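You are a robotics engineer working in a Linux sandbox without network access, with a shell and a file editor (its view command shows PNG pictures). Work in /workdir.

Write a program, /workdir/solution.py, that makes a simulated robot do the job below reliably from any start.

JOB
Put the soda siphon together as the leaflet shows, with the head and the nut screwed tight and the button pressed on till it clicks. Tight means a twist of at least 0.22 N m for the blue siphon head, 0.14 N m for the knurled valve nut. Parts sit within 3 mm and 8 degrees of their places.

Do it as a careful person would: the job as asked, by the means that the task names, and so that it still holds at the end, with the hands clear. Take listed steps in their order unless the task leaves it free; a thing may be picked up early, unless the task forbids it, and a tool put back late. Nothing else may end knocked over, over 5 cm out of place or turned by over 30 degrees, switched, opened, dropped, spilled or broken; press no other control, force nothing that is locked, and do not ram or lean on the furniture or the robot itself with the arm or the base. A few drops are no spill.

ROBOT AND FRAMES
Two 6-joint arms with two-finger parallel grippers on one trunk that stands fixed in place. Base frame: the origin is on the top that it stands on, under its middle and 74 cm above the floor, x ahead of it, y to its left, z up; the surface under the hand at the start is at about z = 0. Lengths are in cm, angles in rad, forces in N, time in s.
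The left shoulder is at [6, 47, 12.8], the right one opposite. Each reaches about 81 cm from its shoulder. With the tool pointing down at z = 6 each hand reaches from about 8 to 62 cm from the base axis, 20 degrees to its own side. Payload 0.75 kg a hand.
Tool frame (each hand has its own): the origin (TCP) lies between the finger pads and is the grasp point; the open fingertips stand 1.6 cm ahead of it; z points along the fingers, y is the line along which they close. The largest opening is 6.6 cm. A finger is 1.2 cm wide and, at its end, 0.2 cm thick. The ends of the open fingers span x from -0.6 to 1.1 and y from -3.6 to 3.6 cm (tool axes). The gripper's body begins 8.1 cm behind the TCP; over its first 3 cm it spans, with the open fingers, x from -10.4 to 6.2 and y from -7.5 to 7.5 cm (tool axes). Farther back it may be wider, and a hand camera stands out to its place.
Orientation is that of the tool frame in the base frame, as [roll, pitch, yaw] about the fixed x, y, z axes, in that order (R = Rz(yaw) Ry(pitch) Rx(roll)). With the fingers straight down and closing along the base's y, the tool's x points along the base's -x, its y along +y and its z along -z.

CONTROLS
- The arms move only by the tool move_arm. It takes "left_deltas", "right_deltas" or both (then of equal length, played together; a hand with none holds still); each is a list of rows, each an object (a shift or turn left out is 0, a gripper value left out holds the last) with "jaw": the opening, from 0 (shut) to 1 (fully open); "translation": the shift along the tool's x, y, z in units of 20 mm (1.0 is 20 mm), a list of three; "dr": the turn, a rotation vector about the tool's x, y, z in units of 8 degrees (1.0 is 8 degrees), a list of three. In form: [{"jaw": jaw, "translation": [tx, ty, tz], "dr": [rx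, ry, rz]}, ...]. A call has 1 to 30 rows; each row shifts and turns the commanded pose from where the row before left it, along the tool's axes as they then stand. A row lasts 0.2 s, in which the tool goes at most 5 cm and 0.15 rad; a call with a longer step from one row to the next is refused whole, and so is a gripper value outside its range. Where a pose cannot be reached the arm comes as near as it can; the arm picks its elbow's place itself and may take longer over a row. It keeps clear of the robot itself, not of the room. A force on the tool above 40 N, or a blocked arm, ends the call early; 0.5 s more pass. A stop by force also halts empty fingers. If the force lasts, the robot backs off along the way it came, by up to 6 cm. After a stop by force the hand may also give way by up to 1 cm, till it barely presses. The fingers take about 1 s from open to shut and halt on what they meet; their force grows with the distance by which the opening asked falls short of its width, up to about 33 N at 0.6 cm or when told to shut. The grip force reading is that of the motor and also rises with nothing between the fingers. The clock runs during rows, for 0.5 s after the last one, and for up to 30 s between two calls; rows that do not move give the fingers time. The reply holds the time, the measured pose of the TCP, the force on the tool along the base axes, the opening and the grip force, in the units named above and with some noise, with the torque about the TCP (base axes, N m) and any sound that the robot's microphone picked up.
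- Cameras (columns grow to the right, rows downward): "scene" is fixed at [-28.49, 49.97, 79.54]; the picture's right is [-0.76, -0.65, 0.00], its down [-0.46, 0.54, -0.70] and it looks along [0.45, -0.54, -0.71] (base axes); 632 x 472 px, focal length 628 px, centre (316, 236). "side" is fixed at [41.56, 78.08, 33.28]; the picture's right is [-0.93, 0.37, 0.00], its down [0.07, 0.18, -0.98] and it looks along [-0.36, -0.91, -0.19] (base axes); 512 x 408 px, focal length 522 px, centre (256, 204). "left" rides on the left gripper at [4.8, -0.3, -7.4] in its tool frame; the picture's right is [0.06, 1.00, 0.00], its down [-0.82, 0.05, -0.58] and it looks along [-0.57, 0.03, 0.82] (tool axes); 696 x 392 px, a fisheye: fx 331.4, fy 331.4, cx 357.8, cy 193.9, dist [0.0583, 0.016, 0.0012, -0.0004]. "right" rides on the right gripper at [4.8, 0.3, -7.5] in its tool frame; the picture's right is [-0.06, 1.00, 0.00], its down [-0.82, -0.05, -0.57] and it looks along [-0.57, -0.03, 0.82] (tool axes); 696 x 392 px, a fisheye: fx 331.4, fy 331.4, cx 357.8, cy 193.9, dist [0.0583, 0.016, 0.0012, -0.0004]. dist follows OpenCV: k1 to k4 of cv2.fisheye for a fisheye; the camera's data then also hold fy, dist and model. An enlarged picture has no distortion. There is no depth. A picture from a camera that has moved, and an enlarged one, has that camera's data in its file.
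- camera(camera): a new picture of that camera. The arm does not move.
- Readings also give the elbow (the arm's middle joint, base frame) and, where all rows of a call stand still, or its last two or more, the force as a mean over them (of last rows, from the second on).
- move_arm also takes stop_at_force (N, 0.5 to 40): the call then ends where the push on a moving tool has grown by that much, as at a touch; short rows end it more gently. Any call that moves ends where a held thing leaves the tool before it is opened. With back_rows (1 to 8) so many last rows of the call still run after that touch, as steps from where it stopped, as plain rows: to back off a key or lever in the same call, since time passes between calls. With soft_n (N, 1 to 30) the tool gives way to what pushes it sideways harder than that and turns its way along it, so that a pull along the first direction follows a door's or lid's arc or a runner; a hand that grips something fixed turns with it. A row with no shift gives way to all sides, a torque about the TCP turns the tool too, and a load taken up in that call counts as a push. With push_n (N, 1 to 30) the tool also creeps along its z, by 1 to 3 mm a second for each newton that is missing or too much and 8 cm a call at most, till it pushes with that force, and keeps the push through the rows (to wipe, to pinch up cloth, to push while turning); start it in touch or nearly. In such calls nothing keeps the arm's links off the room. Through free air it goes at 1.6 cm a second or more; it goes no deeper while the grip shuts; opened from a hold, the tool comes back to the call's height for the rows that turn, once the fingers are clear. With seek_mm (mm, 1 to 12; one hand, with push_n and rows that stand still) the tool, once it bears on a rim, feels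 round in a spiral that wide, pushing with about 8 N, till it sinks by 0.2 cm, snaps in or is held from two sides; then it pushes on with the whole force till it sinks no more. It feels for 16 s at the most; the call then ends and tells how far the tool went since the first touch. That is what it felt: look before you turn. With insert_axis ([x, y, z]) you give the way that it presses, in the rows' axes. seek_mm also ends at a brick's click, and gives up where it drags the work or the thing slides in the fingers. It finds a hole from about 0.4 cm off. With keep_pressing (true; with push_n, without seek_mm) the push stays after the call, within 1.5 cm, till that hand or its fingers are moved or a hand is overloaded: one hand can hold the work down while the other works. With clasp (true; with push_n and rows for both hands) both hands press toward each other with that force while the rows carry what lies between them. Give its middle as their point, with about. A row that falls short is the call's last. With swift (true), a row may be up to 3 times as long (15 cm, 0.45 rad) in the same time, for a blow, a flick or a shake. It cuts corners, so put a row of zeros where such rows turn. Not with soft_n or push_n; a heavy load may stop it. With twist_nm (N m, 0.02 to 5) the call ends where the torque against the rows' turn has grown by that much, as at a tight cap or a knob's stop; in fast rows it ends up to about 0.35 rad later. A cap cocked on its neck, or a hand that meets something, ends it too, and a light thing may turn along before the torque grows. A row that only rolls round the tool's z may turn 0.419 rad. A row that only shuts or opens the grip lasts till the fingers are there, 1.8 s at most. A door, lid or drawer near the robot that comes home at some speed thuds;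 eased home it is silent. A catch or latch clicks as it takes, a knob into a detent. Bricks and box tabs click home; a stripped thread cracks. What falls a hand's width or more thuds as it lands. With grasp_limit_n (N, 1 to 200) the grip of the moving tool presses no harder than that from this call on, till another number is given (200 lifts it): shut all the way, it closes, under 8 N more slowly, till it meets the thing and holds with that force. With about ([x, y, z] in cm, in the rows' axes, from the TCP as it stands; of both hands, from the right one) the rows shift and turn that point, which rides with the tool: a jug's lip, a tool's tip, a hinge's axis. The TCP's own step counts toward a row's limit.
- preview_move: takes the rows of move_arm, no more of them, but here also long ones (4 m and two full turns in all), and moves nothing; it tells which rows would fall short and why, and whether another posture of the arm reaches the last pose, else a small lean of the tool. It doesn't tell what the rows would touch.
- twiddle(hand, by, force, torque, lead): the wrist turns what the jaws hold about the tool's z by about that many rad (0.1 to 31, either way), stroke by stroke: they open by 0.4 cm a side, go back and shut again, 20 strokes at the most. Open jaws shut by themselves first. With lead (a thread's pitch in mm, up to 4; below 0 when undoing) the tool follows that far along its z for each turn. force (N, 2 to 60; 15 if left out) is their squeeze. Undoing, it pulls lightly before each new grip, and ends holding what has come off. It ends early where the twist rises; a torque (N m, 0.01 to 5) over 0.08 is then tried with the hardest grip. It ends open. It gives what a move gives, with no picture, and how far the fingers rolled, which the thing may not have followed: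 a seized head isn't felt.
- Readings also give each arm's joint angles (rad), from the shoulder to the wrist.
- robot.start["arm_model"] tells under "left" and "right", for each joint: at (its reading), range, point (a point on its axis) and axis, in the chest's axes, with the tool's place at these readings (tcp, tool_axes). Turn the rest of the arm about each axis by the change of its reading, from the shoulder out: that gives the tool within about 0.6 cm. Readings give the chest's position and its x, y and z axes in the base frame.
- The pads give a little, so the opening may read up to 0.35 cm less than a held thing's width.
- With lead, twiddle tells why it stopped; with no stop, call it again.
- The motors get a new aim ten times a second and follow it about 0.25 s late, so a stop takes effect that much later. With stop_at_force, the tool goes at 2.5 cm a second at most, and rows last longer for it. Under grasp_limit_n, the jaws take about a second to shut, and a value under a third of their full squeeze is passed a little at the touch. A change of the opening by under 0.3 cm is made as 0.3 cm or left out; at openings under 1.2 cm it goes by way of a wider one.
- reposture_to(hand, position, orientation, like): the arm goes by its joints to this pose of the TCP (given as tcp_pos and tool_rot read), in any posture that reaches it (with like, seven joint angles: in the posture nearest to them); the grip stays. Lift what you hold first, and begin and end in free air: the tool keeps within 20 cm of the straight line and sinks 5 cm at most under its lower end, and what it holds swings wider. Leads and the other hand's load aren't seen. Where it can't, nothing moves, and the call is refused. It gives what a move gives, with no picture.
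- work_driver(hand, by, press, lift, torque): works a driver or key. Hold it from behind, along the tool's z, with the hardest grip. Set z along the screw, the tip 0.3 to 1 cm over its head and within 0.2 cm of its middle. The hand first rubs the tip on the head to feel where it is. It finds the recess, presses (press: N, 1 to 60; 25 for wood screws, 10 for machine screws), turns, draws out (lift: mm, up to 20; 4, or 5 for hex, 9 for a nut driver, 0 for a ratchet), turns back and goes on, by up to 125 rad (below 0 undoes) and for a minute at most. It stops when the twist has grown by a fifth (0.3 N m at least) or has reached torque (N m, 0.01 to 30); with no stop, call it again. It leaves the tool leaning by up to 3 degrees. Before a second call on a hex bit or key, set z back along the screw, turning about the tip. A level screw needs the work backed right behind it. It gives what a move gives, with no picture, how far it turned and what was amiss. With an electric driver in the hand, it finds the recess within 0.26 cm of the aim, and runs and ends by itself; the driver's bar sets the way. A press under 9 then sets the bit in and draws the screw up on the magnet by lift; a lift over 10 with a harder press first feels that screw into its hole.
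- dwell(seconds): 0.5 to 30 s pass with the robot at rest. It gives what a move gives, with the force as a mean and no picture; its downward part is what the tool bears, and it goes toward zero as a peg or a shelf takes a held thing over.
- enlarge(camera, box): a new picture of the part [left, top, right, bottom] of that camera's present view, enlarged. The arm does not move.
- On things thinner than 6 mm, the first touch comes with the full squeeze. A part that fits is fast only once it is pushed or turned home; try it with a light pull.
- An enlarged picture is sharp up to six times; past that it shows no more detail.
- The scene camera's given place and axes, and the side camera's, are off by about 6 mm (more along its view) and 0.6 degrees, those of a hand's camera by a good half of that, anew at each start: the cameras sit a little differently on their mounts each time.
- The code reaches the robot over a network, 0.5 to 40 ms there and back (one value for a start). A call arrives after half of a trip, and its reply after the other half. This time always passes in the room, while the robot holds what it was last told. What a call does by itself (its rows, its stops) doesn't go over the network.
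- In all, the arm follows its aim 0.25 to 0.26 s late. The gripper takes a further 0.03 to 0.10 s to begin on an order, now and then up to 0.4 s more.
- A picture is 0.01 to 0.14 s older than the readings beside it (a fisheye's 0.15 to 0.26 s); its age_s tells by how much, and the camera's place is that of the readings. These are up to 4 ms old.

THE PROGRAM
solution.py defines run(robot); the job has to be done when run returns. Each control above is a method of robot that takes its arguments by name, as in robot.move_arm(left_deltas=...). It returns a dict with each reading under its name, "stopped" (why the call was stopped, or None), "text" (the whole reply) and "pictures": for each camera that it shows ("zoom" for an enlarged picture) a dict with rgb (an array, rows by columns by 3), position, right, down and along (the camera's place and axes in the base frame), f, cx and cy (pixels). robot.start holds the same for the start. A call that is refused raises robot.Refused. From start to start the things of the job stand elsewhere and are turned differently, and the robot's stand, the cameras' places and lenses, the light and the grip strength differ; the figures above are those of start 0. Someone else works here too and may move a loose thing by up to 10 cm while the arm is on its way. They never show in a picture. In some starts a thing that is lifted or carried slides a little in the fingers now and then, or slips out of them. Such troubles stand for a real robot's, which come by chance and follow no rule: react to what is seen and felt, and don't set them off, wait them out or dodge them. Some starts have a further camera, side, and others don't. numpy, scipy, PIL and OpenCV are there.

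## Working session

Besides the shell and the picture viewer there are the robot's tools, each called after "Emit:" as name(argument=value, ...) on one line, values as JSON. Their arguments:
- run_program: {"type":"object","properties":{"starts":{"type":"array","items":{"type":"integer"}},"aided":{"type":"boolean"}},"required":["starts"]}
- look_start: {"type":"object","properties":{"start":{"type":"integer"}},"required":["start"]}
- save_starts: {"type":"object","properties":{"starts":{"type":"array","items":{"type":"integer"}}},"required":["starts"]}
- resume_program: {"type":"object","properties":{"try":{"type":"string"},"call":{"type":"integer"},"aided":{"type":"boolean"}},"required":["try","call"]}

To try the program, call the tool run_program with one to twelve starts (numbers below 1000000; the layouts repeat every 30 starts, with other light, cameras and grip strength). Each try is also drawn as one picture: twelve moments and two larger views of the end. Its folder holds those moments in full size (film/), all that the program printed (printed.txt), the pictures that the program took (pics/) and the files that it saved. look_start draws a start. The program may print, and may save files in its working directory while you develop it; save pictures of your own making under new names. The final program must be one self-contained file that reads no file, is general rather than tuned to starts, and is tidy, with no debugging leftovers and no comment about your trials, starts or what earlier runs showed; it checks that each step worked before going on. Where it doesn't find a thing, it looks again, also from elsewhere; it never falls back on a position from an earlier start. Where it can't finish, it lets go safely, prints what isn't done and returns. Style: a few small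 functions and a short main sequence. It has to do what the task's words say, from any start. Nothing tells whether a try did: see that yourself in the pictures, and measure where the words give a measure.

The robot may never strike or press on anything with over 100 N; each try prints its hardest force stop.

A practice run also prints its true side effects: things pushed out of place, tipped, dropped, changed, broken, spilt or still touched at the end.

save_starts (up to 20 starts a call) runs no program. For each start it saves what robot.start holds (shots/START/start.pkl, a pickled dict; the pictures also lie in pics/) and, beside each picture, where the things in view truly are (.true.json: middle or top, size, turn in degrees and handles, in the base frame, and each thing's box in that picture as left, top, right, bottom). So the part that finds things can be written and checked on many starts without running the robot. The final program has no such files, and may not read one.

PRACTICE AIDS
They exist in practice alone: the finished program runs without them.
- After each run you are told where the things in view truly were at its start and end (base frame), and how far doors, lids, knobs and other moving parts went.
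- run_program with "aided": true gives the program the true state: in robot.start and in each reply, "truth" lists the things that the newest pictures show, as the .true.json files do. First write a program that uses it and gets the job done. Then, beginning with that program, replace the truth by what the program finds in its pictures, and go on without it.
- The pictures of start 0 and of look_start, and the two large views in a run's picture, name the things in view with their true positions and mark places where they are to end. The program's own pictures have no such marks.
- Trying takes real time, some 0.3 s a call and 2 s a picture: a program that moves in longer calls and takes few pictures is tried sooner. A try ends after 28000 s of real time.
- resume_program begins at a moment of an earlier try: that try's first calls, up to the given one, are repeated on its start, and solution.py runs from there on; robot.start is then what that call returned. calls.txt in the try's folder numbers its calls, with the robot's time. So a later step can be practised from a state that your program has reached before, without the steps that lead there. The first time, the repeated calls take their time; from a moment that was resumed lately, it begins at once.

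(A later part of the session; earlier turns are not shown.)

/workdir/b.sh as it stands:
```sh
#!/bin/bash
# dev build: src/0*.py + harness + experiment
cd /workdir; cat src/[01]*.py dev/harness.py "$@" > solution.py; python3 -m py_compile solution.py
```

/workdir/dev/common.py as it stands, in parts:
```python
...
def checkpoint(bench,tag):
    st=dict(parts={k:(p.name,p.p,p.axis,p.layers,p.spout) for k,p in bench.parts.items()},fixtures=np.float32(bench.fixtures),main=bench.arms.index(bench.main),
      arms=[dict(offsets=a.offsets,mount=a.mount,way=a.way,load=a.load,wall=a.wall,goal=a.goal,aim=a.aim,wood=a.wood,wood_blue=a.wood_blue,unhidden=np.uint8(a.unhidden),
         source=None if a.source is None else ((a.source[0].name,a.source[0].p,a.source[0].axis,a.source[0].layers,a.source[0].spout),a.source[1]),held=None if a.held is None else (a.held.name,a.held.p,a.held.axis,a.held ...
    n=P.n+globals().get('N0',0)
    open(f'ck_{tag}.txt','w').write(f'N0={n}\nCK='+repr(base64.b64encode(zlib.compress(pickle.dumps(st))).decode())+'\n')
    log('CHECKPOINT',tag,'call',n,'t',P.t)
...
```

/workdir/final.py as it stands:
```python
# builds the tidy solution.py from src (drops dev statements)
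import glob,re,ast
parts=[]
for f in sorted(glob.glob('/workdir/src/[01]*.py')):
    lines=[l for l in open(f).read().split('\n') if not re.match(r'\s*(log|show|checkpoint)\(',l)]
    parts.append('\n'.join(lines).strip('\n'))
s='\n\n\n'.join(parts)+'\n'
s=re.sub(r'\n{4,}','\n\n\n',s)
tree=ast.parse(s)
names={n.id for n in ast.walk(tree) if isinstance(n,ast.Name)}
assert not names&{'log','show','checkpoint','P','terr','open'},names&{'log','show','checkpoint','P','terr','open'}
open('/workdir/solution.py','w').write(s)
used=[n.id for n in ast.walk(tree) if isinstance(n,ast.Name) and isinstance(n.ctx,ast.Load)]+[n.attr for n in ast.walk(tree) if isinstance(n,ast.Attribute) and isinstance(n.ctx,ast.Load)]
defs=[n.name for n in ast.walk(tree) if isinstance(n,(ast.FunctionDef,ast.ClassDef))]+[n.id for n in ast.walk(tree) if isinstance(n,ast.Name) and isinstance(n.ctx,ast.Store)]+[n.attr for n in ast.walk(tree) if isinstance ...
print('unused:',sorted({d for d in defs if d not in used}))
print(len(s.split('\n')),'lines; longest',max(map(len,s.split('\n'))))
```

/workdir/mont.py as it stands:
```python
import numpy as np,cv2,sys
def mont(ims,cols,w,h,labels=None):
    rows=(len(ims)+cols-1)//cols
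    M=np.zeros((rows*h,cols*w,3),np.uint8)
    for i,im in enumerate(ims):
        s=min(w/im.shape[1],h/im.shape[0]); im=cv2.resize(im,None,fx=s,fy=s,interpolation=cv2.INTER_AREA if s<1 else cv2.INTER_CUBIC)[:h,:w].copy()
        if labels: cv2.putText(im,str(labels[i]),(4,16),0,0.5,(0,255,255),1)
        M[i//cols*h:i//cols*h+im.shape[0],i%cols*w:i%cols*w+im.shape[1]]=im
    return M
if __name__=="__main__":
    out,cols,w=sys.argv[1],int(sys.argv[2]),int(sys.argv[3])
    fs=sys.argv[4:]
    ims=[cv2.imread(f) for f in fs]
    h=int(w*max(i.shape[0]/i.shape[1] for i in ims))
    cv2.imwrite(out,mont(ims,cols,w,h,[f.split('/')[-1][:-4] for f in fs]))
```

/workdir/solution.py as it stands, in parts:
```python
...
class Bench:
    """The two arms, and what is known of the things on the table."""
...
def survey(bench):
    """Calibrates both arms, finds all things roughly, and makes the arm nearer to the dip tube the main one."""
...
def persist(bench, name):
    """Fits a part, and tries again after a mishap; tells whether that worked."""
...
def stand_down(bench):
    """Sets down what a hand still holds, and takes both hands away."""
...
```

```bash
cd /workdir && cat dev/harness.py; for d in runs/030_* runs/031_*; do echo "== $d"; awk '/CHECKPOINT seal_held/{f=1} f{print} /CHECKPOINT head0/{f=0}' $d/out.txt | grep -E "held seal|stack|bears|twist|tamp|TROUBLE" | cut -c1-210 | head -14; done 2>/dev/null | head -220
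```

```text
# ---- DEV HARNESS
import builtins, pickle, time, traceback
_out = open('out.txt', 'w')
np.set_printoptions(precision=2, suppress=True, linewidth=200)
def log(*a): builtins.print(*a, file=_out, flush=True)
class Proxy:
    def __init__(s, robot):
        s._r = robot; s.start = robot.start; s.Refused = robot.Refused; s.log = [('start', {}, dict(robot.start))]; s.n = 0; s.truth = {}; s.t = 0
        s._t(robot.start)
    def _t(s, r):
        for t in r.get('truth') or []: s.truth[t['name'].split()[-1]] = t
        s.t = r.get('time_s', s.t)
    def __getattr__(s, name):
        f = getattr(s._r, name)
        def g(**k):
            s.n += 1
            try: r = f(**k)
            except s.Refused as e:
                log(f'[{s.n}] REFUSED', name, e); raise
            r2 = dict(r)
            if r.get('pictures'): r2['pictures'] = {c: {a: b for a, b in p.items() if a != 'rgb'} for c, p in r['pictures'].items()}
            s.log.append((name, dict(k, n=s.n), r2)); s._t(r)
            if r.get('heard'): log(f'[{s.n}] HEARD', r['heard'])
            if r.get('stopped'): log(f'[{s.n}] STOPPED', r['stopped'])
            return r
        return g
job=run
def run(robot):
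    global P
    P = Proxy(robot); t0 = time.time()
    try: experiment(P)
    except Exception: log(traceback.format_exc()); builtins.print(traceback.format_exc()[-600:])
    finally:
        pickle.dump(P.log, open('log.pkl', 'wb')); log('wall %.0f s cpu %.0f s' % (time.time() - t0, time.process_time()))
def show(arm, tag=''):
    p, R = arm.pose; pg, Rg = forward(arm.side, arm.goal)
    log(f'[{P.n}]', tag, 'p', p, 'e', p - pg, 'er', np.degrees(turn_vector(R @ Rg.T)), 'lag', np.round((arm.aim - arm.q) * 1000).astype(int), 'F', arm.reply[arm.side + '_force'], 'M', arm.reply[arm.side + '_moment'], 'o', arm.opening, arm.reply[arm.side + '_gripper_force'])
== runs/030_start100
held seal 154 [ 0.   -0.03  1.63] [ 0.01 -0.   -1.  ] was [-0.13  0.    1.73] [ 0. -0. -1.] 0.81 0.83 terr [ 0.19 -0.15 -0.04] tilt 0
stack 155 [27.58 32.97 -0.01] [ 0.    0.01 -0.01] 0.6 terr [ 0.18 -0.13 -0.06] tilt 0 [('tube', 1.5, 1.5, 0)] -175.0
bears at 18.60 [18.7, 19.6] 0 [ 0.1 -0.1 10.3]
stack 171 [27.68 32.9  -0.18] [ 0.02 -0.   -0.03] 0.57 terr [ 0.28 -0.2  -0.23] tilt 0 [('seal', np.float64(18.76), 18.7, 0)] -175.0
tamp seal miss 0.39 [18.2, 19.1] 0 [0.  0.  9.9] rise -0.16
tamp seal miss 0.08 [17.9, 18.8] 0 [0.  0.  9.6] rise -0.16
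== runs/030_start81
== runs/030_start83
held seal 184 [0.02 0.14 1.74] [ 0.02  0.   -1.  ] was [-0.09  0.    1.72] [-0. -0. -1.] 0.86 0.86 terr [ 0.66  0.01 -0.1 ] tilt 0
stack 185 [ 8.08 18.1  -0.01] [-0.01  0.01 -0.01] 0.55 terr [ 0.58  0.1  -0.06] tilt 0 [('tube', 1.5, 1.5, 0)] 161.0
bears at 18.29 [18.4, 19.4] 1 [-0.1  0.  10.1]
stack 203 [ 8.1  17.96 -0.08] [-0.   -0.02  0.03] 0.62 terr [ 0.6  -0.04 -0.13] tilt 0 [('seal', np.float64(18.4), 18.4, 1)] 161.0
tamp seal miss 0.16 [18.0, 19.0] 1 [-0.1  0.1  9.7] rise -0.12
== runs/030_start84
held seal 158 [0.17 0.16 1.97] [ 0.01 -0.   -1.  ] was [ 0.22 -0.    2.05] [-0.  0. -1.] 0.66 0.66 terr [0.65 0.04 0.11] tilt 0
stack 159 [ 8.24 18.24 -0.05] [ 0.03  0.03 -0.05] 0.58 terr [ 0.74  0.04 -0.1 ] tilt 0 [('tube', 1.5, 1.5, 0)] 117.0
bears at 18.72 [18.6, 19.5] 0 [ 0.  -0.1 10.3]
stack 175 [ 8.24 18.18 -0.  ] [0.07 0.02 0.01] 0.56 terr [ 0.74 -0.02 -0.05] tilt 0 [('seal', np.float64(18.73), 18.6, 0)] 117.0
tamp seal miss 0.08 [17.9, 18.8] 0 [0.  0.2 9.6] rise -0.01
== runs/030_start85
held seal 187 [0.05 0.12 1.8 ] [ 0.01  0.   -1.  ] was [ 0.05 -0.    1.86] [ 0.  0. -1.] 0.89 0.9 terr [-0.12  0.09 -0.18] tilt 0
stack 188 [ 2.2  16.47  0.05] [ 0.01 -0.01  0.05] 0.62 terr [-0.2   0.17 -0.  ] tilt 0 [('tube', 1.5, 1.5, 0)] -75.0
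bears at 17.72 [17.9, 18.8] 0 [-0.1 -0.1  9.6]
stack 205 [ 2.43 16.59 -0.1 ] [ 0.22  0.23 -0.01] 0.64 terr [-0.17  0.09 -0.15] tilt 0 [('seal', np.float64(17.81), 17.9, 0)] -77.0
tamp seal miss 0.09 [17.9, 18.8] 1 [0.  0.1 9.6] rise -0.09
== runs/030_start87
held seal 185 [-0.03  0.01  1.72] [ 0.02 -0.01 -1.  ] was [-0.04  0.    1.79] [ 0.01 -0.   -1.  ] 0.88 0.88 terr [ 0.79  0.14 -0.15] tilt 1
stack 186 [ 8.19 12.25  0.04] [-0.02 -0.01  0.04] 0.65 terr [ 0.79  0.15 -0.01] tilt 0 [('tube', 1.5, 1.5, 0)] -112.0
bears at 19.60 [19.7, 20.6] 1 [-0.1 -0.1 11.4]
[190] twist 0.40 [ 8.23 12.4  19.47] j5 0.00 tilt 1.5 push 7 F [0.2, -2.1, 5.2] M -0.00 lag 0.03 o 2.59
bears at 19.43 [19.5, 20.5] 1 [-0.1  0.  11.2]
[192] twist 0.40 [ 8.14 12.42 19.19] j5 -0.39 tilt 1.5 push 7 F [-0.8, -2.3, 4.2] M 0.01 lag 0.06 o 2.59
bears at 18.71 [18.8, 19.8] 0 [-0.1 -0.1 10.5]
stack 202 [ 8.21 12.23 -0.05] [0.01 0.1  0.04] 0.66 terr [ 0.81  0.13 -0.1 ] tilt 0 [('seal', np.float64(18.8), 18.8, 0)] -112.0
tamp seal miss 0.07 [17.9, 18.8] 0 [0.  0.2 9.6] rise -0.09
== runs/030_start88
held seal 206 [-0.21  0.15  1.7 ] [ 0.02  0.   -1.  ] was [-0.24 -0.    1.81] [ 0.01  0.   -1.  ] 0.64 0.66 terr [ 0.28 -0.04 -0.18] tilt 1
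stack 207 [ 2.2  19.62  0.05] [0.01 0.05 0.05] 0.6 terr [ 0.3  -0.08  0.  ] tilt 0 [('tube', 1.5, 1.5, 0)] 60.0
bears at 18.76 [18.9, 19.8] 0 [ 0.   0.  10.5]
stack 223 [ 2.21 19.6  -0.22] [ 0.01 -0.02 -0.08] 0.68 terr [ 0.31 -0.1  -0.27] tilt 0 [('seal', np.float64(18.89), 18.9, 0)] 60.0
tamp seal miss 0.06 [17.9, 18.8] 0 [0.  0.1 9.6] rise -0.14
== runs/030_start89
held seal 162 [-0.05  0.    1.67] [ 0.01 -0.   -1.  ] was [ 0.  -0.   1.7] [-0.  0. -1.] 0.9 0.9 terr [ 0.43 -0.23 -0.13] tilt 0
stack 163 [ 1.95 15.86  0.01] [-0.    0.05  0.01] 0.58 terr [ 0.45 -0.14 -0.04] tilt 0 [('tube', 1.5, 1.5, 0)] 150.0
bears at 18.51 [18.6, 19.6] 0 [ 0.  -0.1 10.3]
stack 179 [ 1.93 15.71 -0.24] [ 0.   -0.03 -0.09] 0.64 terr [ 0.43 -0.29 -0.29] tilt 0 [('seal', np.float64(18.66), 18.6, 0)] 150.0
tamp seal miss 0.06 [17.9, 18.8] 0 [0.  0.1 9.6] rise -0.15
== runs/030_start90
held seal 182 [ 0.1  -0.01  1.84] [ 0.01  0.   -1.  ] was [-0.03 -0.    1.79] [ 0.  0. -1.] 0.92 0.93 terr [ 0.14 -0.28 -0.18] tilt 0
stack 183 [13.96 13.36  0.01] [0.03 0.06 0.01] 0.6 terr [ 0.06 -0.24 -0.04] tilt 0 [('tube', 1.5, 1.5, 0)] -87.0
bears at 18.53 [18.6, 19.6] 1 [ 0.   0.  10.3]
stack 198 [14.02 13.22 -0.15] [-0.01 -0.02 -0.02] 0.68 terr [ 0.12 -0.38 -0.2 ] tilt 0 [('seal', np.float64(18.66), 18.6, 1)] -87.0
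tamp seal miss 0.47 [18.3, 19.3] 1 [ 0.   0.1 10. ] rise -0.13
tamp seal miss 0.06 [17.9, 18.8] 0 [-0.1  0.   9.6] rise -0.13
== runs/030_start91
held seal 158 [0.09 0.06 1.68] [ 0.01 -0.   -1.  ] was [0.01 0.   1.78] [ 0. -0. -1.] 0.68 0.65 terr [ 1.06 -0.01 -0.02] tilt 0
stack 159 [15.57 13.51 -0.03] [-0.   -0.   -0.03] 0.63 terr [ 1.07  0.01 -0.08] tilt 0 [('tube', 1.5, 1.5, 0)] 84.0
bears at 18.99 [18.9, 19.9] 1 [ 0.  -0.1 10.6]
[169] twist 0.40 [15.59 13.62 18.9 ] j5 0.00 tilt 1.0 push 7 F [1.5, -0.7, 5.4] M 0.05 lag 0.03 o 2.69
bears at 18.60 [18.6, 19.5] 1 [ 0.  -0.1 10.2]
stack 179 [15.61 13.37 -0.09] [ 0.    0.   -0.03] 0.58 terr [ 1.11 -0.13 -0.14] tilt 0 [('seal', np.float64(18.66), 18.6, 1)] 84.0
tamp seal miss 0.09 [17.9, 18.9] 1 [0.  0.1 9.6] rise -0.06
== runs/030_start92
held seal 183 [0.11 0.13 1.69] [ 0.02 -0.   -1.  ] was [0.09 0.   1.68] [ 0. -0. -1.] 0.91 0.92 terr [ 0.05 -0.05  0.02] tilt 1
stack 184 [ 18.53 -19.65  -0.03] [ 0.08 -0.1  -0.03] 0.58 terr [ 0.03 -0.05 -0.08] tilt 0 [('tube', 1.5, 1.5, 0)] -48.0
bears at 18.66 [18.6, 19.6] 2 [ 0.   0.1 10.3]
stack 200 [ 18.56 -19.54  -0.11] [ 0.09  0.01 -0.03] 0.68 terr [ 0.06  0.06 -0.16] tilt 0 [('seal', np.float64(18.74), 18.6, 1)] -48.0
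tamp seal miss 0.56 [18.4, 19.3] 1 [ 0.  -0.1 10. ] rise -0.08
tamp seal miss 0.07 [17.9, 18.8] 0 [ 0.  -0.1  9.6] rise -0.08
== runs/030_start93
held seal 160 [-0.15  0.05  1.82] [ 0.02  0.   -1.  ] was [-0.08 -0.    1.74] [-0.  0. -1.] 0.9 0.87 terr [-0.38 -0.22 -0.22] tilt 0
stack 161 [ 4.96 16.33 -0.03] [-0.01 -0.01 -0.03] 0.6 terr [-0.44 -0.17 -0.08] tilt 0 [('tube', 1.5, 1.5, 0)] -18.0
bears at 18.32 [18.5, 19.5] 1 [ 0.  -0.1 10.2]
stack 179 [ 4.91 16.26 -0.06] [-0.08  0.07  0.03] 0.58 terr [-0.49 -0.24 -0.11] tilt 0 [('seal', np.float64(18.42), 18.5, 1)] -18.0
tamp seal miss 0.05 [17.9, 18.8] 0 [0.  0.1 9.6] rise -0.10
== runs/031_start81
TROUBLE 183 dropped seal {'bottle': ([2.6, 18.1, 8.8], 0), 'tube': ([2.7, 18.0, 10.3], 0), 'seal': ([15.5, 6.9, 0.5], 0), 'pin': ([16.0, 25.8, 6.4], 0), 'head': ([15.1, -13.8, 1.6], 105), 'nut': ([23.1, 9.0, 0.
held seal 204 [-0.12  0.22  1.73] [ 0.01 -0.   -1.  ] was [-0.17 -0.    1.73] [ 0.  0. -1.] 0.85 0.86 terr [-0.36  0.11 -0.14] tilt 0
stack 205 [ 2.26 18.25  0.08] [-0.   -0.01  0.08] 0.62 terr [-0.34  0.15  0.03] tilt 0 [('tube', 1.5, 1.5, 0)] 60.0
bears at 18.81 [19.0, 19.9] 0 [ 0.  -0.1 10.6]
stack 221 [ 2.3  18.17  0.  ] [-0.02  0.02  0.01] 0.6 terr [-0.3   0.07 -0.05] tilt 0 [('seal', np.float64(18.81), 18.9, 0)] 60.0
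tamp seal miss -0.08 [17.9, 18.8] 0 [0.  0.1 9.6] rise -0.00
== runs/031_start94
== runs/031_start95
TROUBLE 179 dropped seal {'bottle': ([27.8, -25.0, 8.8], 0), 'tube': ([27.7, -25.0, 10.3], 0), 'seal': ([29.9, -9.8, 0.5], 0), 'pin': ([9.0, -15.8, 6.4], 0), 'head': ([15.7, -2.3, 1.6], 105), 'nut': ([11.7, 6.1
held seal 201 [-0.02  0.15  1.88] [ 0.01 -0.01 -1.  ] was [0.07 0.   1.97] [-0. -0. -1.] 0.91 0.91 terr [ 0.03  0.09 -0.1 ] tilt 0
stack 202 [ 27.75 -24.97   0.06] [0.01 0.03 0.06] 0.55 terr [-0.05  0.03  0.01] tilt 0 [('tube', 1.5, 1.5, 0)] 90.0
bears at 18.83 [19.0, 19.9] 1 [ 0.   0.1 10.6]
stack 214 [ 27.72 -24.99  -0.02] [-0.07 -0.11  0.03] 0.61 terr [-0.08  0.01 -0.07] tilt 0 [('seal', np.float64(18.89), 18.9, 1)] 90.0
tamp seal miss 0.47 [18.4, 19.3] 1 [-0.1 -0.1 10.1] rise -0.06
tamp seal miss -0.03 [17.9, 18.8] 0 [-0.2 -0.1  9.6] rise -0.06
== runs/031_start96
TROUBLE 159 dropped seal {'bottle': ([8.0, 17.4, 8.8], 0), 'tube': ([8.0, 17.4, 10.3], 0), 'seal': ([16.1, 5.3, 0.5], 180), 'pin': ([21.0, 25.8, 6.4], 0), 'head': ([5.1, -30.7, 1.6], 105), 'nut': ([15.7, -0.8, 
held seal 182 [0.32 0.13 1.88] [-0.   -0.01 -1.  ] was [0.36 0.   1.98] [-0.01 -0.   -1.  ] 0.76 0.76 terr [-0.24  0.16  0.1 ] tilt 180
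stack 183 [ 7.83 17.5   0.02] [-0.04  0.03  0.02] 0.56 terr [-0.17  0.1  -0.03] tilt 0 [('tube', 1.5, 1.5, 0)] 88.0
bears at 19.15 [19.1, 20.0] 179 [-0.1 -0.1 10.7]
[192] twist 0.40 [ 7.75 17.64 19.08] j5 0.01 tilt 0.2 push 7 F [-2.1, -3.3, 10.0] M 0.04 lag 0.09 o 2.47
bears at 18.44 [18.3, 19.5] 176 [ 0.  -0.1 10.1]
stack 203 [ 7.86 17.45  0.07] [-0.01  0.09  0.05] 0.66 terr [-0.14  0.05  0.02] tilt 0 [('seal', np.float64(18.42), 18.3, 176)] 88.0
tamp seal miss -0.08 [17.9, 18.8] 180 [0.  0.  9.6] rise 0.02
== runs/031_start97
held seal 350 [ 0.16 -0.1   1.75] [ 0.01  0.   -1.  ] was [ 0.05 -0.    1.87] [-0.  0. -1.] 0.83 0.85 terr [ 0.25 -0.11 -0.12] tilt 180
stack 351 [ 6.29 16.66  0.09] [-0.02 -0.04  0.09] 0.62 terr [ 0.29 -0.14  0.04] tilt 0 [('tube', 1.5, 1.5, 0)] -21.0
bears at 18.42 [18.6, 19.5] 179 [ 0.  -0.1 10.2]
stack 368 [ 6.29 16.69  0.1 ] [-0.06  0.11  0.08] 0.63 terr [ 0.29 -0.11  0.05] tilt 0 [('seal', np.float64(18.4), 18.5, 179)] -21.0
tamp seal miss -0.05 [17.9, 18.8] 180 [0.  0.2 9.6] rise 0.02
== runs/031_start98
```

```bash
cd /workdir && ls runs/043_start118 | head -20; ls runs/043_start118/pics | grep png | tr '\n' ' '; sed -n 1,5p runs/043_start118/calls.txt | cut -c1-300
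```

```text
calls.txt
film
film.png
pics
printed.txt
solution.py
000_left.png 000_right.png 000_scene.png 000_side.png 010_left.png 014_left.png 018_left.png 022_left.png 026_left.png 029_left.png 033_left.png 037_left.png 045_right.png 049_right.png 053_right.png 057_right.png 061_right.png 064_right.png 068_right.png 072_right.png 080_left.png 081_zoom.png 086_right.png 087_zoom.png 091_zoom.png 094_zoom.png 113_left.png 114_zoom.png 117_zoom.png 121_zoom.png 140_left.png 141_zoom.png 144_left.png 145_zoom.png 148_zoom.png 151_zoom.png 159_zoom.png 160_zoom.png 183_zoom.png 202_left.png 203_zoom.png 206_zoom.png 209_zoom.png 229_left.png 230_zoom.png 233_zoom.png 237_zoom.png 246_zoom.png 247_zoom.png 262_zoom.png 280_left.png 281_zoom.png 286_zoom.png 289_zoom.png 306_left.png 307_zoom.png 311_zoom.png 314_zoom.png 326_left.png 327_zoom.png 331_zoom.png 334_zoom.png 340_left.png 341_zoom.png 344_zoom.png 348_zoom.png 354_left.png 355_zoom.png 358_zoom.png 361_zoom.png 369_left.png 370_zoom.png 373_zoom.png 376_zoom.png 382_left.png 383_zoom.png 387_zoom.png 390_zoom.png 400_zoom.png 401_zoom.png 431_zoom.png 448_zoom.png 466_zoom.png 485_zoom.png 499_zoom.png 514_left.png 515_zoom.png 518_zoom.png 522_zoom.png 531_zoom.png 532_zoom.png 554_right.png 555_zoom.png 558_zoom.png 561_zoom.png 578_left.png 579_zoom.png 583_zoom.png 586_zoom.png 592_left.png 593_zoom.png 596_zoom.png 599_zoom.png 605_zoom.png 606_zoom.png 637_zoom.png 654_zoom.png 670_zoom.png 685_zoom.png 703_right.png 704_zoom.png 709_zoom.png 712_zoom.png 720_zoom.png 721_zoom.png 735_zoom.png 1 0.8 s reposture_to
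2 3.1 s move_arm
3 3.8 s reposture_to
4 6.9 s move_arm
5 13.4 s move_arm
```

```bash
cd /workdir && sed -n 236,282p runs/043_start118/calls.txt | cut -c1-140; python3 mont.py v/m.png 4 380 runs/043_start118/pics/{233,237,246,247,262,281}_zoom.png runs/043_start118/pics/280_left.png; ls runs/043_start113/pics | grep zoom.png | tr '\n' ' '
```

```text
236 380.4 s move_arm
237 381.3 s move_arm
238 382.2 s move_arm
239 382.9 s move_arm
240 384.6 s move_arm
241 386.5 s move_arm
242 391.1 s move_arm
243 391.8 s reposture_to
244 391.8 s camera
245 391.8 s enlarge
246 400.6 s move_arm
247 405.7 s move_arm
248 406.4 s reposture_to
249 406.4 s enlarge
250 408.7 s move_arm
251 409.4 s move_arm
252 409.4 s enlarge
253 412.1 s move_arm
254 413.8 s move_arm
255 415.8 s move_arm
256 422.4 s move_arm
257 423.3 s move_arm
258 424.0 s reposture_to
259 425.9 s move_arm
260 426.9 s move_arm
261 427.8 s move_arm
262 428.5 s move_arm
263 430.0 s move_arm
264 432.4 s move_arm
265 437.6 s move_arm
266 442.5 s move_arm
267 443.2 s reposture_to
268 443.2 s camera
269 443.2 s enlarge
270 449.5 s move_arm
271 450.2 s reposture_to
272 450.2 s enlarge
273 452.4 s move_arm
274 453.2 s move_arm
275 453.2 s enlarge
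276 455.8 s move_arm
277 456.8 s move_arm
278 457.7 s move_arm
279 458.6 s move_arm
280 460.2 s move_arm
281 461.5 s move_arm
282 463.0 s move_arm
081_zoom.png 086_zoom.png 089_zoom.png 094_zoom.png 095_zoom.png 096_zoom.png 097_zoom.png 101_zoom.png 102_zoom.png 106_zoom.png 109_zoom.png 127_zoom.png 130_zoom.png 134_zoom.png 150_zoom.png 154_zoom.png 159_zoom.png 162_zoom.png 165_zoom.png 173_zoom.png 174_zoom.png 197_zoom.png 216_zoom.png 220_zoom.png 223_zoom.png 231_zoom.png 232_zoom.png 245_zoom.png 266_zoom.png 291_zoom.png 295_zoom.png 298_zoom.png 316_zoom.png 320_zoom.png 323_zoom.png 333_zoom.png 334_zoom.png 364_zoom.png 379_zoom.png 398_zoom.png 419_zoom.png 432_zoom.png 448_zoom.png 451_zoom.png 454_zoom.png 461_zoom.png 462_zoom.png 486_zoom.png 489_zoom.png 492_zoom.png 502_zoom.png 503_zoom.png 538_zoom.png 553_zoom.png 569_zoom.png 586_zoom.png 605_zoom.png 610_zoom.png 613_zoom.png 619_zoom.png 620_zoom.png 634_zoom.png 
```

View /workdir/v/m.png

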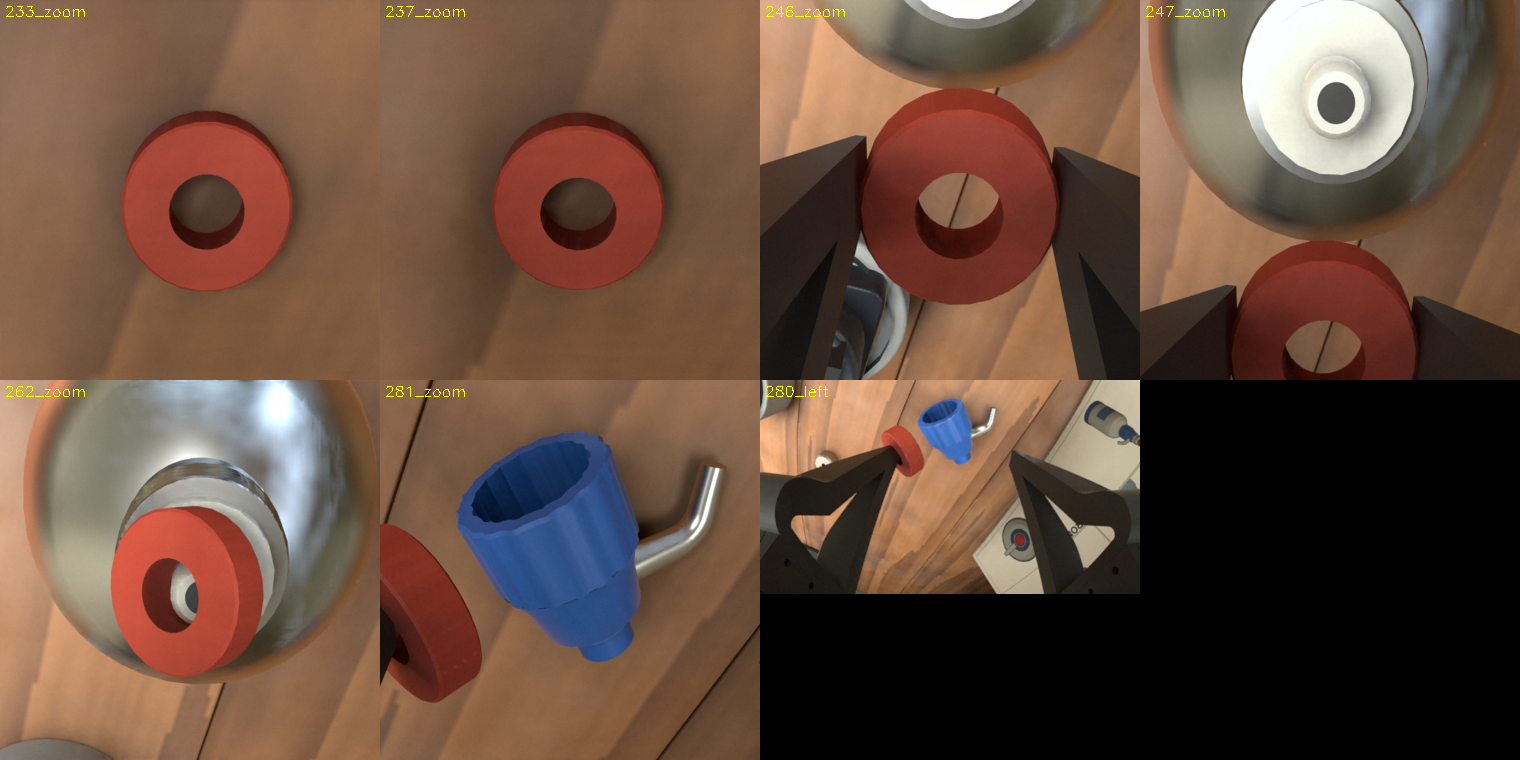

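```bash
cd /workdir && grep -n -E "enlarge|camera" runs/043_start118/calls.txt | awk -F: '{print $2}' | sed -n 30,62p | tr '\n' ';'; echo; sed -n 210,244p runs/043_start118/calls.txt | tr '\n' ';'; echo; cat runs/043_start118/printed.txt | head -30; cat runs/043_start113/printed.txt | head
```

```text
119 220.6 s enlarge;122 223.2 s enlarge;125 226.0 s enlarge;131 240.4 s enlarge;132 241.0 s enlarge;154 265.1 s enlarge;171 287.7 s camera;172 287.8 s enlarge;175 297.3 s enlarge;178 300.0 s enlarge;196 327.4 s camera;197 327.4 s enlarge;200 334.8 s enlarge;203 337.5 s enlarge;211 354.7 s enlarge;212 355.1 s enlarge;227 371.2 s enlarge;244 391.8 s camera;245 391.8 s enlarge;249 406.4 s enlarge;252 409.4 s enlarge;268 443.2 s camera;269 443.2 s enlarge;272 450.2 s enlarge;275 453.2 s enlarge;287 469.7 s camera;288 469.7 s enlarge;291 477.6 s enlarge;294 480.6 s enlarge;300 490.8 s camera;301 490.8 s enlarge;304 499.5 s enlarge;307 502.4 s enlarge;
210 354.7 s reposture_to;211 354.7 s enlarge;212 355.1 s enlarge;213 357.6 s move_arm;214 358.5 s move_arm;215 359.4 s move_arm;216 360.3 s move_arm;217 361.2 s move_arm;218 362.2 s move_arm;219 363.1 s move_arm;220 364.0 s move_arm;221 364.9 s move_arm;222 366.1 s move_arm;223 367.9 s move_arm;224 369.6 s move_arm;225 370.5 s move_arm;226 371.2 s reposture_to;227 371.2 s enlarge;228 373.1 s move_arm;229 374.0 s move_arm;230 374.9 s move_arm;231 375.8 s move_arm;232 376.7 s move_arm;233 377.6 s move_arm;234 378.6 s move_arm;235 379.5 s move_arm;236 380.4 s move_arm;237 381.3 s move_arm;238 382.2 s move_arm;239 382.9 s move_arm;240 384.6 s move_arm;241 386.5 s move_arm;242 391.1 s move_arm;243 391.8 s reposture_to;244 391.8 s camera;
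the left arm was stopped: stopped in row 1 (left hand): the force on the tool passed its limit at 40 N (the readings are from after the stop); the commanded pose is now the measured one
the left arm was stopped: stopped in row 2 (left hand): the force on the tool passed its limit at 48 N (the readings are from after the stop); the commanded pose is now the measured one
the left arm was stopped: stopped in row 2 (left hand): the force on the tool passed its limit at 47 N (the readings are from after the stop); the commanded pose is now the measured one
the left arm was stopped: stopped in row 2 (left hand): the force on the tool passed its limit at 44 N (the readings are from after the stop); the commanded pose is now the measured one
the left arm was stopped: stopped in row 2 (left hand): the force on the tool passed its limit at 44 N (the readings are from after the stop); the commanded pose is now the measured one
the left arm was stopped: stopped in row 2 (left hand): the force on the tool passed its limit at 40 N (the readings are from after the stop); the commanded pose is now the measured one
The siphon is put together.
the bottle is no longer where it was
the left arm was stopped: stopped in row 2 (left hand): the force on the tool passed its limit at 40 N (the readings are from after the stop); the commanded pose is now the measured one
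The siphon is put together.
```

```bash
cd /workdir && for d in runs/030_start{85,87,91,93}; do echo "== $d"; awk '/CHECKPOINT seal_held/{f=1} f{print} /CHECKPOINT head0/{f=0}' $d/out.txt | cut -c1-200; done
```

```text
== runs/030_start85
CHECKPOINT seal_held call 183 t 311.5
held seal 187 [0.05 0.12 1.8 ] [ 0.01  0.   -1.  ] was [ 0.05 -0.    1.86] [ 0.  0. -1.] 0.89 0.9 terr [-0.12  0.09 -0.18] tilt 0
stack 188 [ 2.2  16.47  0.05] [ 0.01 -0.01  0.05] 0.62 terr [-0.2   0.17 -0.  ] tilt 0 [('tube', 1.5, 1.5, 0)] -75.0
[189] above p [ 2.11 16.33 21.41] e [ 0.   -0.04 -0.  ] er [ 0.16  0.23 -0.06] lag [  6 -30   4  -1  -8   8] F [-0.1, -12.6, 5.5] M [0.43, -0.18, -0.02] o 2.58 9.7
[190] press 6 z 21.14 e [-0.01 -0.05 -0.  ] push -0 F [-1.7, -13.2, 5.2]
[191] press 6 z 20.68 e [ 0.03  0.04 -0.19] push -4 F [0.8, -2.3, 7.6]
[192] press 6 z 20.46 e [ 0.03 -0.05 -0.01] push -0 F [-0.6, -1.3, 9.3]
[193] press 6 z 20.24 e [ 0.01 -0.11  0.06] push 1 F [-1.1, -2.4, 13.2]
[194] press 6 z 20.11 e [ 0.02 -0.13  0.14] push 3 F [-0.2, -3.8, 13.4]
[195] press 6 z 20.04 e [ 0.03 -0.12  0.2 ] push 4 F [0.2, -3.9, 14.1]
[196] press 6 z 19.84 e [ 0.04 -0.12  0.1 ] push 2 F [-1.5, -6.1, 13.9]
[197] press 6 z 19.60 e [ 0.01 -0.09  0.03] push 1 F [-0.4, -7.9, 13.1]
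[198] press 6 z 19.53 e [ 0.01 -0.09  0.2 ] push 4 F [-1.2, -8.3, 19.5]
[199] press 6 z 19.53 e [ 0.01 -0.09  0.3 ] push 7 F [-2.1, -3.4, 18.5]
bears at 17.72 [17.9, 18.8] 0 [-0.1 -0.1  9.6]
CHECKPOINT seal_on call 202 t 336.1
stack 205 [ 2.43 16.59 -0.1 ] [ 0.22  0.23 -0.01] 0.64 terr [-0.17  0.09 -0.15] tilt 0 [('seal', np.float64(17.81), 17.9, 0)] -77.0
[207] press 7 z 21.17 e [-0.1  -0.05 -0.17] push -4 F [-0.2, -0.6, 5.2]
[208] press 7 z 20.91 e [ 0.05 -0.04 -0.03] push -1 F [-1.6, -12.6, 4.7]
[209] press 7 z 20.68 e [ 0.07 -0.02  0.09] push 2 F [-1.9, -12.3, 5.4]
[210] press 7 z 20.45 e [0.02 0.06 0.08] push 2 F [0.2, -12.9, 6.8]
[211] press 7 z 20.45 e [0.   0.06 0.33] push 7 F [2.1, -5.0, 20.0]
[212] shove 16 p [ 2.51 16.61 20.45] F [-2.5, -15.2, 24.8]
tamp seal miss 0.09 [17.9, 18.8] 1 [0.  0.1 9.6] rise -0.09
CHECKPOINT head0 call 215 t 349.9
== runs/030_start87
CHECKPOINT seal_held call 182 t 325.5
held seal 185 [-0.03  0.01  1.72] [ 0.02 -0.01 -1.  ] was [-0.04  0.    1.79] [ 0.01 -0.   -1.  ] 0.88 0.88 terr [ 0.79  0.14 -0.15] tilt 1
stack 186 [ 8.19 12.25  0.04] [-0.02 -0.01  0.04] 0.65 terr [ 0.79  0.15 -0.01] tilt 0 [('tube', 1.5, 1.5, 0)] -112.0
[188] above p [ 8.12 12.22 21.33] e [-0.06 -0.02 -0.01] er [-0.02  0.22  0.03] lag [  6 -31   2  -1   4  -3] F [1.9, -13.6, 2.0] M [-0.12, -0.1, -0.01] o 2.59 9.6
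[189] press 6 z 21.32 e [-0.04 -0.07  0.27] push 6 F [1.0, -10.9, 5.0]
bears at 19.60 [19.7, 20.6] 1 [-0.1 -0.1 11.4]
[190] twist 0.40 [ 8.23 12.4  19.47] j5 0.00 tilt 1.5 push 7 F [0.2, -2.1, 5.2] M -0.00 lag 0.03 o 2.59
[191] press 6 z 21.15 e [-0.04  0.02  0.23] push 5 F [1.0, -3.5, 5.3]
bears at 19.43 [19.5, 20.5] 1 [-0.1  0.  11.2]
[192] twist 0.40 [ 8.14 12.42 19.19] j5 -0.39 tilt 1.5 push 7 F [-0.8, -2.3, 4.2] M 0.01 lag 0.06 o 2.59
[193] press 6 z 20.74 e [ 0.11  0.04 -0.01] push -0 F [1.8, -8.4, 5.0]
[194] press 6 z 20.58 e [-0.03 -0.09  0.11] push 2 F [1.5, -2.0, 8.8]
[195] press 6 z 20.50 e [-0.02 -0.1   0.19] push 4 F [0.2, -2.3, 8.6]
[196] press 6 z 20.43 e [ 0.02 -0.09  0.22] push 5 F [0.5, -4.3, 10.6]
bears at 18.71 [18.8, 19.8] 0 [-0.1 -0.1 10.5]
CHECKPOINT seal_on call 199 t 348.9
stack 202 [ 8.21 12.23 -0.05] [0.01 0.1  0.04] 0.66 terr [ 0.81  0.13 -0.1 ] tilt 0 [('seal', np.float64(18.8), 18.8, 0)] -112.0
[206] press 7 z 22.18 e [-0.04  0.01 -0.07] push -1 F [-0.8, -2.2, 6.0]
[207] press 7 z 21.78 e [-0.06  0.02 -0.08] push -2 F [0.4, -2.2, 6.0]
[208] press 7 z 21.40 e [-0.06  0.08 -0.06] push -1 F [-1.0, -2.4, 6.0]
[209] press 7 z 21.19 e [-0.02  0.    0.1 ] push 2 F [-0.6, -5.5, 17.0]
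[210] press 7 z 21.06 e [ 0.01 -0.02  0.19] push 4 F [0.5, -6.9, 19.2]
[211] press 7 z 20.96 e [-0.01  0.    0.22] push 5 F [-1.0, -4.3, 17.5]
[212] press 7 z 20.96 e [-0.01  0.    0.32] push 7 F [-0.9, -3.4, 18.7]
[213] shove 16 p [ 8.33 12.18 20.7 ] F [1.5, -15.4, 21.3]
[214] shove 16 p [ 8.31 12.25 20.61] F [0.3, -11.0, 17.8]
[215] shove 16 p [ 8.3  12.38 20.48] F [1.2, -14.5, 22.1]
[216] shove 16 p [ 8.31 12.46 20.43] F [1.1, -14.7, 23.2]
tamp seal miss 0.07 [17.9, 18.8] 0 [0.  0.2 9.6] rise -0.09
CHECKPOINT head0 call 219 t 371.6
== runs/030_start91
CHECKPOINT seal_held call 155 t 256.0
held seal 158 [0.09 0.06 1.68] [ 0.01 -0.   -1.  ] was [0.01 0.   1.78] [ 0. -0. -1.] 0.68 0.65 terr [ 1.06 -0.01 -0.02] tilt 0
stack 159 [15.57 13.51 -0.03] [-0.   -0.   -0.03] 0.63 terr [ 1.07  0.01 -0.08] tilt 0 [('tube', 1.5, 1.5, 0)] 84.0
[163] above p [15.62 13.36 21.32] e [ 0.02 -0.02  0.01] er [-0.24 -0.13 -0.08] lag [-5  1 -2  3  0 -1] F [0.2, -2.3, 4.4] M [-0.03, -0.04, 0.02] o 2.45 9.6
[164] press 6 z 21.12 e [ 0.04 -0.05  0.07] push 2 F [-0.2, -2.1, 7.3]
[165] press 6 z 20.90 e [ 0.02 -0.01  0.05] push 1 F [0.6, -3.2, 7.5]
[166] press 6 z 20.77 e [ 0.04 -0.11  0.15] push 3 F [-0.7, -1.2, 9.6]
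[167] press 6 z 20.68 e [ 0.1  -0.07  0.18] push 4 F [5.5, -15.5, 7.3]
[168] press 6 z 20.66 e [ 0.06 -0.05  0.27] push 6 F [5.7, -14.9, 8.4]
bears at 18.99 [18.9, 19.9] 1 [ 0.  -0.1 10.6]
[169] twist 0.40 [15.59 13.62 18.9 ] j5 0.00 tilt 1.0 push 7 F [1.5, -0.7, 5.4] M 0.05 lag 0.03 o 2.69
[170] press 6 z 20.47 e [ 0.02 -0.06  0.17] push 4 F [2.7, -3.2, 12.1]
[171] press 6 z 20.37 e [ 0.   -0.08  0.17] push 4 F [2.9, -6.1, 15.2]
[172] press 6 z 20.28 e [ 0.02 -0.1   0.18] push 4 F [3.3, -8.6, 16.5]
[173] press 6 z 20.28 e [ 0.02 -0.1   0.28] push 6 F [3.0, -8.1, 16.0]
bears at 18.60 [18.6, 19.5] 1 [ 0.  -0.1 10.2]
CHECKPOINT seal_on call 176 t 283.9
stack 179 [15.61 13.37 -0.09] [ 0.    0.   -0.03] 0.58 terr [ 1.11 -0.13 -0.14] tilt 0 [('seal', np.float64(18.66), 18.6, 1)] 84.0
[184] press 7 z 22.26 e [-0.02 -0.02  0.07] push 2 F [5.4, -15.2, 7.1]
[185] press 7 z 22.05 e [-0.03 -0.04  0.11] push 2 F [5.2, -14.8, 7.3]
[186] press 7 z 21.76 e [-0.05  0.02  0.03] push 1 F [4.5, -14.5, 6.3]
[187] press 7 z 21.24 e [-0.06  0.02 -0.2 ] push -4 F [2.6, -4.0, 7.9]
[188] press 7 z 21.12 e [-0.11 -0.1   0.07] push 2 F [1.9, -5.2, 11.4]
[189] press 7 z 20.97 e [-0.07 -0.1   0.17] push 4 F [-0.3, -10.1, 19.9]
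[190] press 7 z 20.95 e [-0.06 -0.09  0.3 ] push 7 F [-1.0, -10.8, 21.7]
[191] shove 16 p [15.67 13.27 20.59] F [4.4, -13.3, 21.2]
[192] shove 16 p [15.66 13.27 20.47] F [4.3, -18.0, 26.1]
[193] shove 16 p [15.66 13.3  20.47] F [5.2, -16.9, 26.6]
tamp seal miss 0.09 [17.9, 18.9] 1 [0.  0.1 9.6] rise -0.06
CHECKPOINT head0 call 196 t 305.6
== runs/030_start93
CHECKPOINT seal_held call 157 t 266.9
held seal 160 [-0.15  0.05  1.82] [ 0.02  0.   -1.  ] was [-0.08 -0.    1.74] [-0.  0. -1.] 0.9 0.87 terr [-0.38 -0.22 -0.22] tilt 0
stack 161 [ 4.96 16.33 -0.03] [-0.01 -0.01 -0.03] 0.6 terr [-0.44 -0.17 -0.08] tilt 0 [('tube', 1.5, 1.5, 0)] -18.0
[166] above p [ 4.88 16.44 21.3 ] e [ 0.01  0.03 -0.13] er [0.01 0.01 0.13] lag [-2 -2 -5 -3  8 -6] F [-1.3, -3.6, 3.5] M [-0.31, 0.05, 0.04] o 2.65 11.0
[167] press 6 z 21.03 e [0.04 0.02 0.  ] push 0 F [0.6, -0.6, 6.8]
[168] press 6 z 20.85 e [ 0.03 -0.05  0.09] push 2 F [-0.4, -1.2, 7.1]
[169] press 6 z 20.65 e [ 0.08 -0.02  0.07] push 2 F [-1.9, -0.8, 7.6]
[170] press 6 z 20.45 e [ 0.03 -0.09  0.07] push 2 F [1.1, -2.3, 10.2]
[171] press 6 z 20.26 e [ 0.03 -0.11  0.08] push 2 F [0.4, -3.1, 11.2]
[172] press 6 z 20.17 e [ 0.03 -0.12  0.18] push 4 F [-1.2, -6.5, 16.9]
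[173] press 6 z 20.15 e [ 0.03 -0.12  0.26] push 6 F [1.0, -7.0, 16.0]
bears at 18.32 [18.5, 19.5] 1 [ 0.  -0.1 10.2]
CHECKPOINT seal_on call 176 t 289.5
stack 179 [ 4.91 16.26 -0.06] [-0.08  0.07  0.03] 0.58 terr [-0.49 -0.24 -0.11] tilt 0 [('seal', np.float64(18.42), 18.5, 1)] -18.0
[184] press 7 z 21.82 e [-0.01 -0.08 -0.07] push -2 F [-0.1, -13.9, 5.2]
[185] press 7 z 21.57 e [ 0.   -0.11  0.07] push 1 F [-0.8, -12.5, 5.5]
[186] press 7 z 21.17 e [ 0.02 -0.03 -0.08] push -2 F [1.3, -1.9, 6.0]
[187] press 7 z 21.04 e [-0.04 -0.07  0.19] push 4 F [1.7, -5.2, 17.8]
[188] press 7 z 21.02 e [-0.04 -0.06  0.3 ] push 7 F [-2.4, -1.0, 11.9]
[189] shove 16 p [ 4.96 16.06 20.83] F [-0.8, -8.5, 14.9]
[190] shove 16 p [ 4.96 16.13 20.74] F [-1.6, -13.4, 20.3]
[191] shove 16 p [ 4.95 16.14 20.66] F [-2.1, -14.2, 22.0]
[192] shove 16 p [ 4.94 16.17 20.48] F [-2.0, -12.9, 21.1]
[193] shove 16 p [ 4.98 16.2  20.41] F [-1.7, -15.0, 24.2]
tamp seal miss 0.05 [17.9, 18.8] 0 [0.  0.1 9.6] rise -0.10
CHECKPOINT head0 call 196 t 309.5
```

```bash
cd /workdir && cat > dev/sealonly.py <<'EOF'
def experiment(robot):
    bench = Bench(robot)
    survey(bench)
    for name in ("bottle", "tube", "seal"):
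        if not persist(bench, name): break
    checkpoint(bench, "end")
    stand_down(bench)
EOF
./b.sh dev/common.py dev/sealonly.py
```

```text
(no output)
```

Emit:
run_program(starts=[118,113], aided=true)

```text
start 118: the program ran to its end; ended at 387 s after 234 calls; force stops 0; side effects: none; picture: runs/044_start118/film.png
truly, at the start (base frame, cm): steel siphon bottle middle [1.0, -15.4, 8.8], turned 158.0 degrees; dip tube middle [21.0, 32.2, 9.2], turned -90.0 degrees; red neck seal middle [10.5, 12.7, 0.5], turned -107.0 degrees; brass valve pin middle [21.0, 25.8, 6.4], turned -90.0 degrees; blue siphon head middle [27.2, 4.2, 1.6], turned 55.0 degrees; knurled valve nut middle [12.1, -8.4, 0.9], turned 156.0 degrees; red thumb button middle [18.0, -7.0, 0.8], turned 110.0 degrees
truly, at the end (base frame, cm): steel siphon bottle middle [1.9, 19.6, 8.8], turned 58.0 degrees; dip tube middle [1.9, 19.6, 10.3], turned -120.0 degrees; red neck seal middle [2.0, 19.7, 18.4], turned -105.0 degrees; brass valve pin middle [21.0, 25.8, 6.4], turned -90.0 degrees; blue siphon head middle [27.2, 4.2, 1.6], turned 55.0 degrees; knurled valve nut middle [12.1, -8.4, 0.9], turned 156.0 degrees; red thumb button middle [18.0, -7.0, 0.8], turned 110.0 degrees; leaflet middle [48.4, 4.7, 13.3], turned -84.0 degrees

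start 113: the program ran to its end; ended at 431 s after 290 calls; force stops 4, the hardest at 40 N; side effects: none; picture: runs/044_start113/film.png
truly, at the start (base frame, cm): steel siphon bottle middle [20.8, -16.0, 8.8], turned -142.0 degrees; dip tube middle [21.0, 32.2, 9.2], turned -90.0 degrees; red neck seal middle [31.8, 20.5, 0.5], turned 54.0 degrees; brass valve pin middle [21.0, 25.8, 6.4], turned -90.0 degrees; blue siphon head middle [2.1, -31.5, 1.6], turned -117.0 degrees; knurled valve nut middle [22.3, 3.0, 0.9], turned -141.0 degrees; red thumb button middle [11.4, -6.1, 0.8], turned 163.0 degrees
truly, at the end (base frame, cm): steel siphon bottle middle [5.9, 16.5, 8.8], turned 180.0 degrees; dip tube middle [5.9, 16.5, 10.3], turned -101.0 degrees; red neck seal middle [5.6, 16.4, 19.1], turned 165.0 degrees; brass valve pin middle [21.0, 25.8, 6.4], turned -90.0 degrees; blue siphon head middle [2.1, -31.5, 1.6], turned -117.0 degrees; knurled valve nut middle [22.3, 3.0, 0.9], turned -141.0 degrees; red thumb button middle [11.4, -6.1, 0.8], turned 163.0 degrees; leaflet middle [46.8, 12.4, 13.3], turned -89.0 degrees
the left arm was stopped: stopped in row 2 (left hand): the force on the tool passed its limit at 40 N (the readings are from after the stop); the commanded pose is now the measured one
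the left arm was stopped: stopped in row 2 (left hand): the force on the tool passed its limit at 40 N (the readings are from after the stop); the commanded pose is now the measured one
the left arm was stopped: stopped in row 2 (left hand): the force on the tool passed its limit at 40 N (the readings are from after the stop); the commanded pose is now the measured one
the left arm was stopped: stopped in row 2 (left hand): the force on the tool passed its limit at 40 N (the readings are from after the stop); the commanded pose is now the measured one
```

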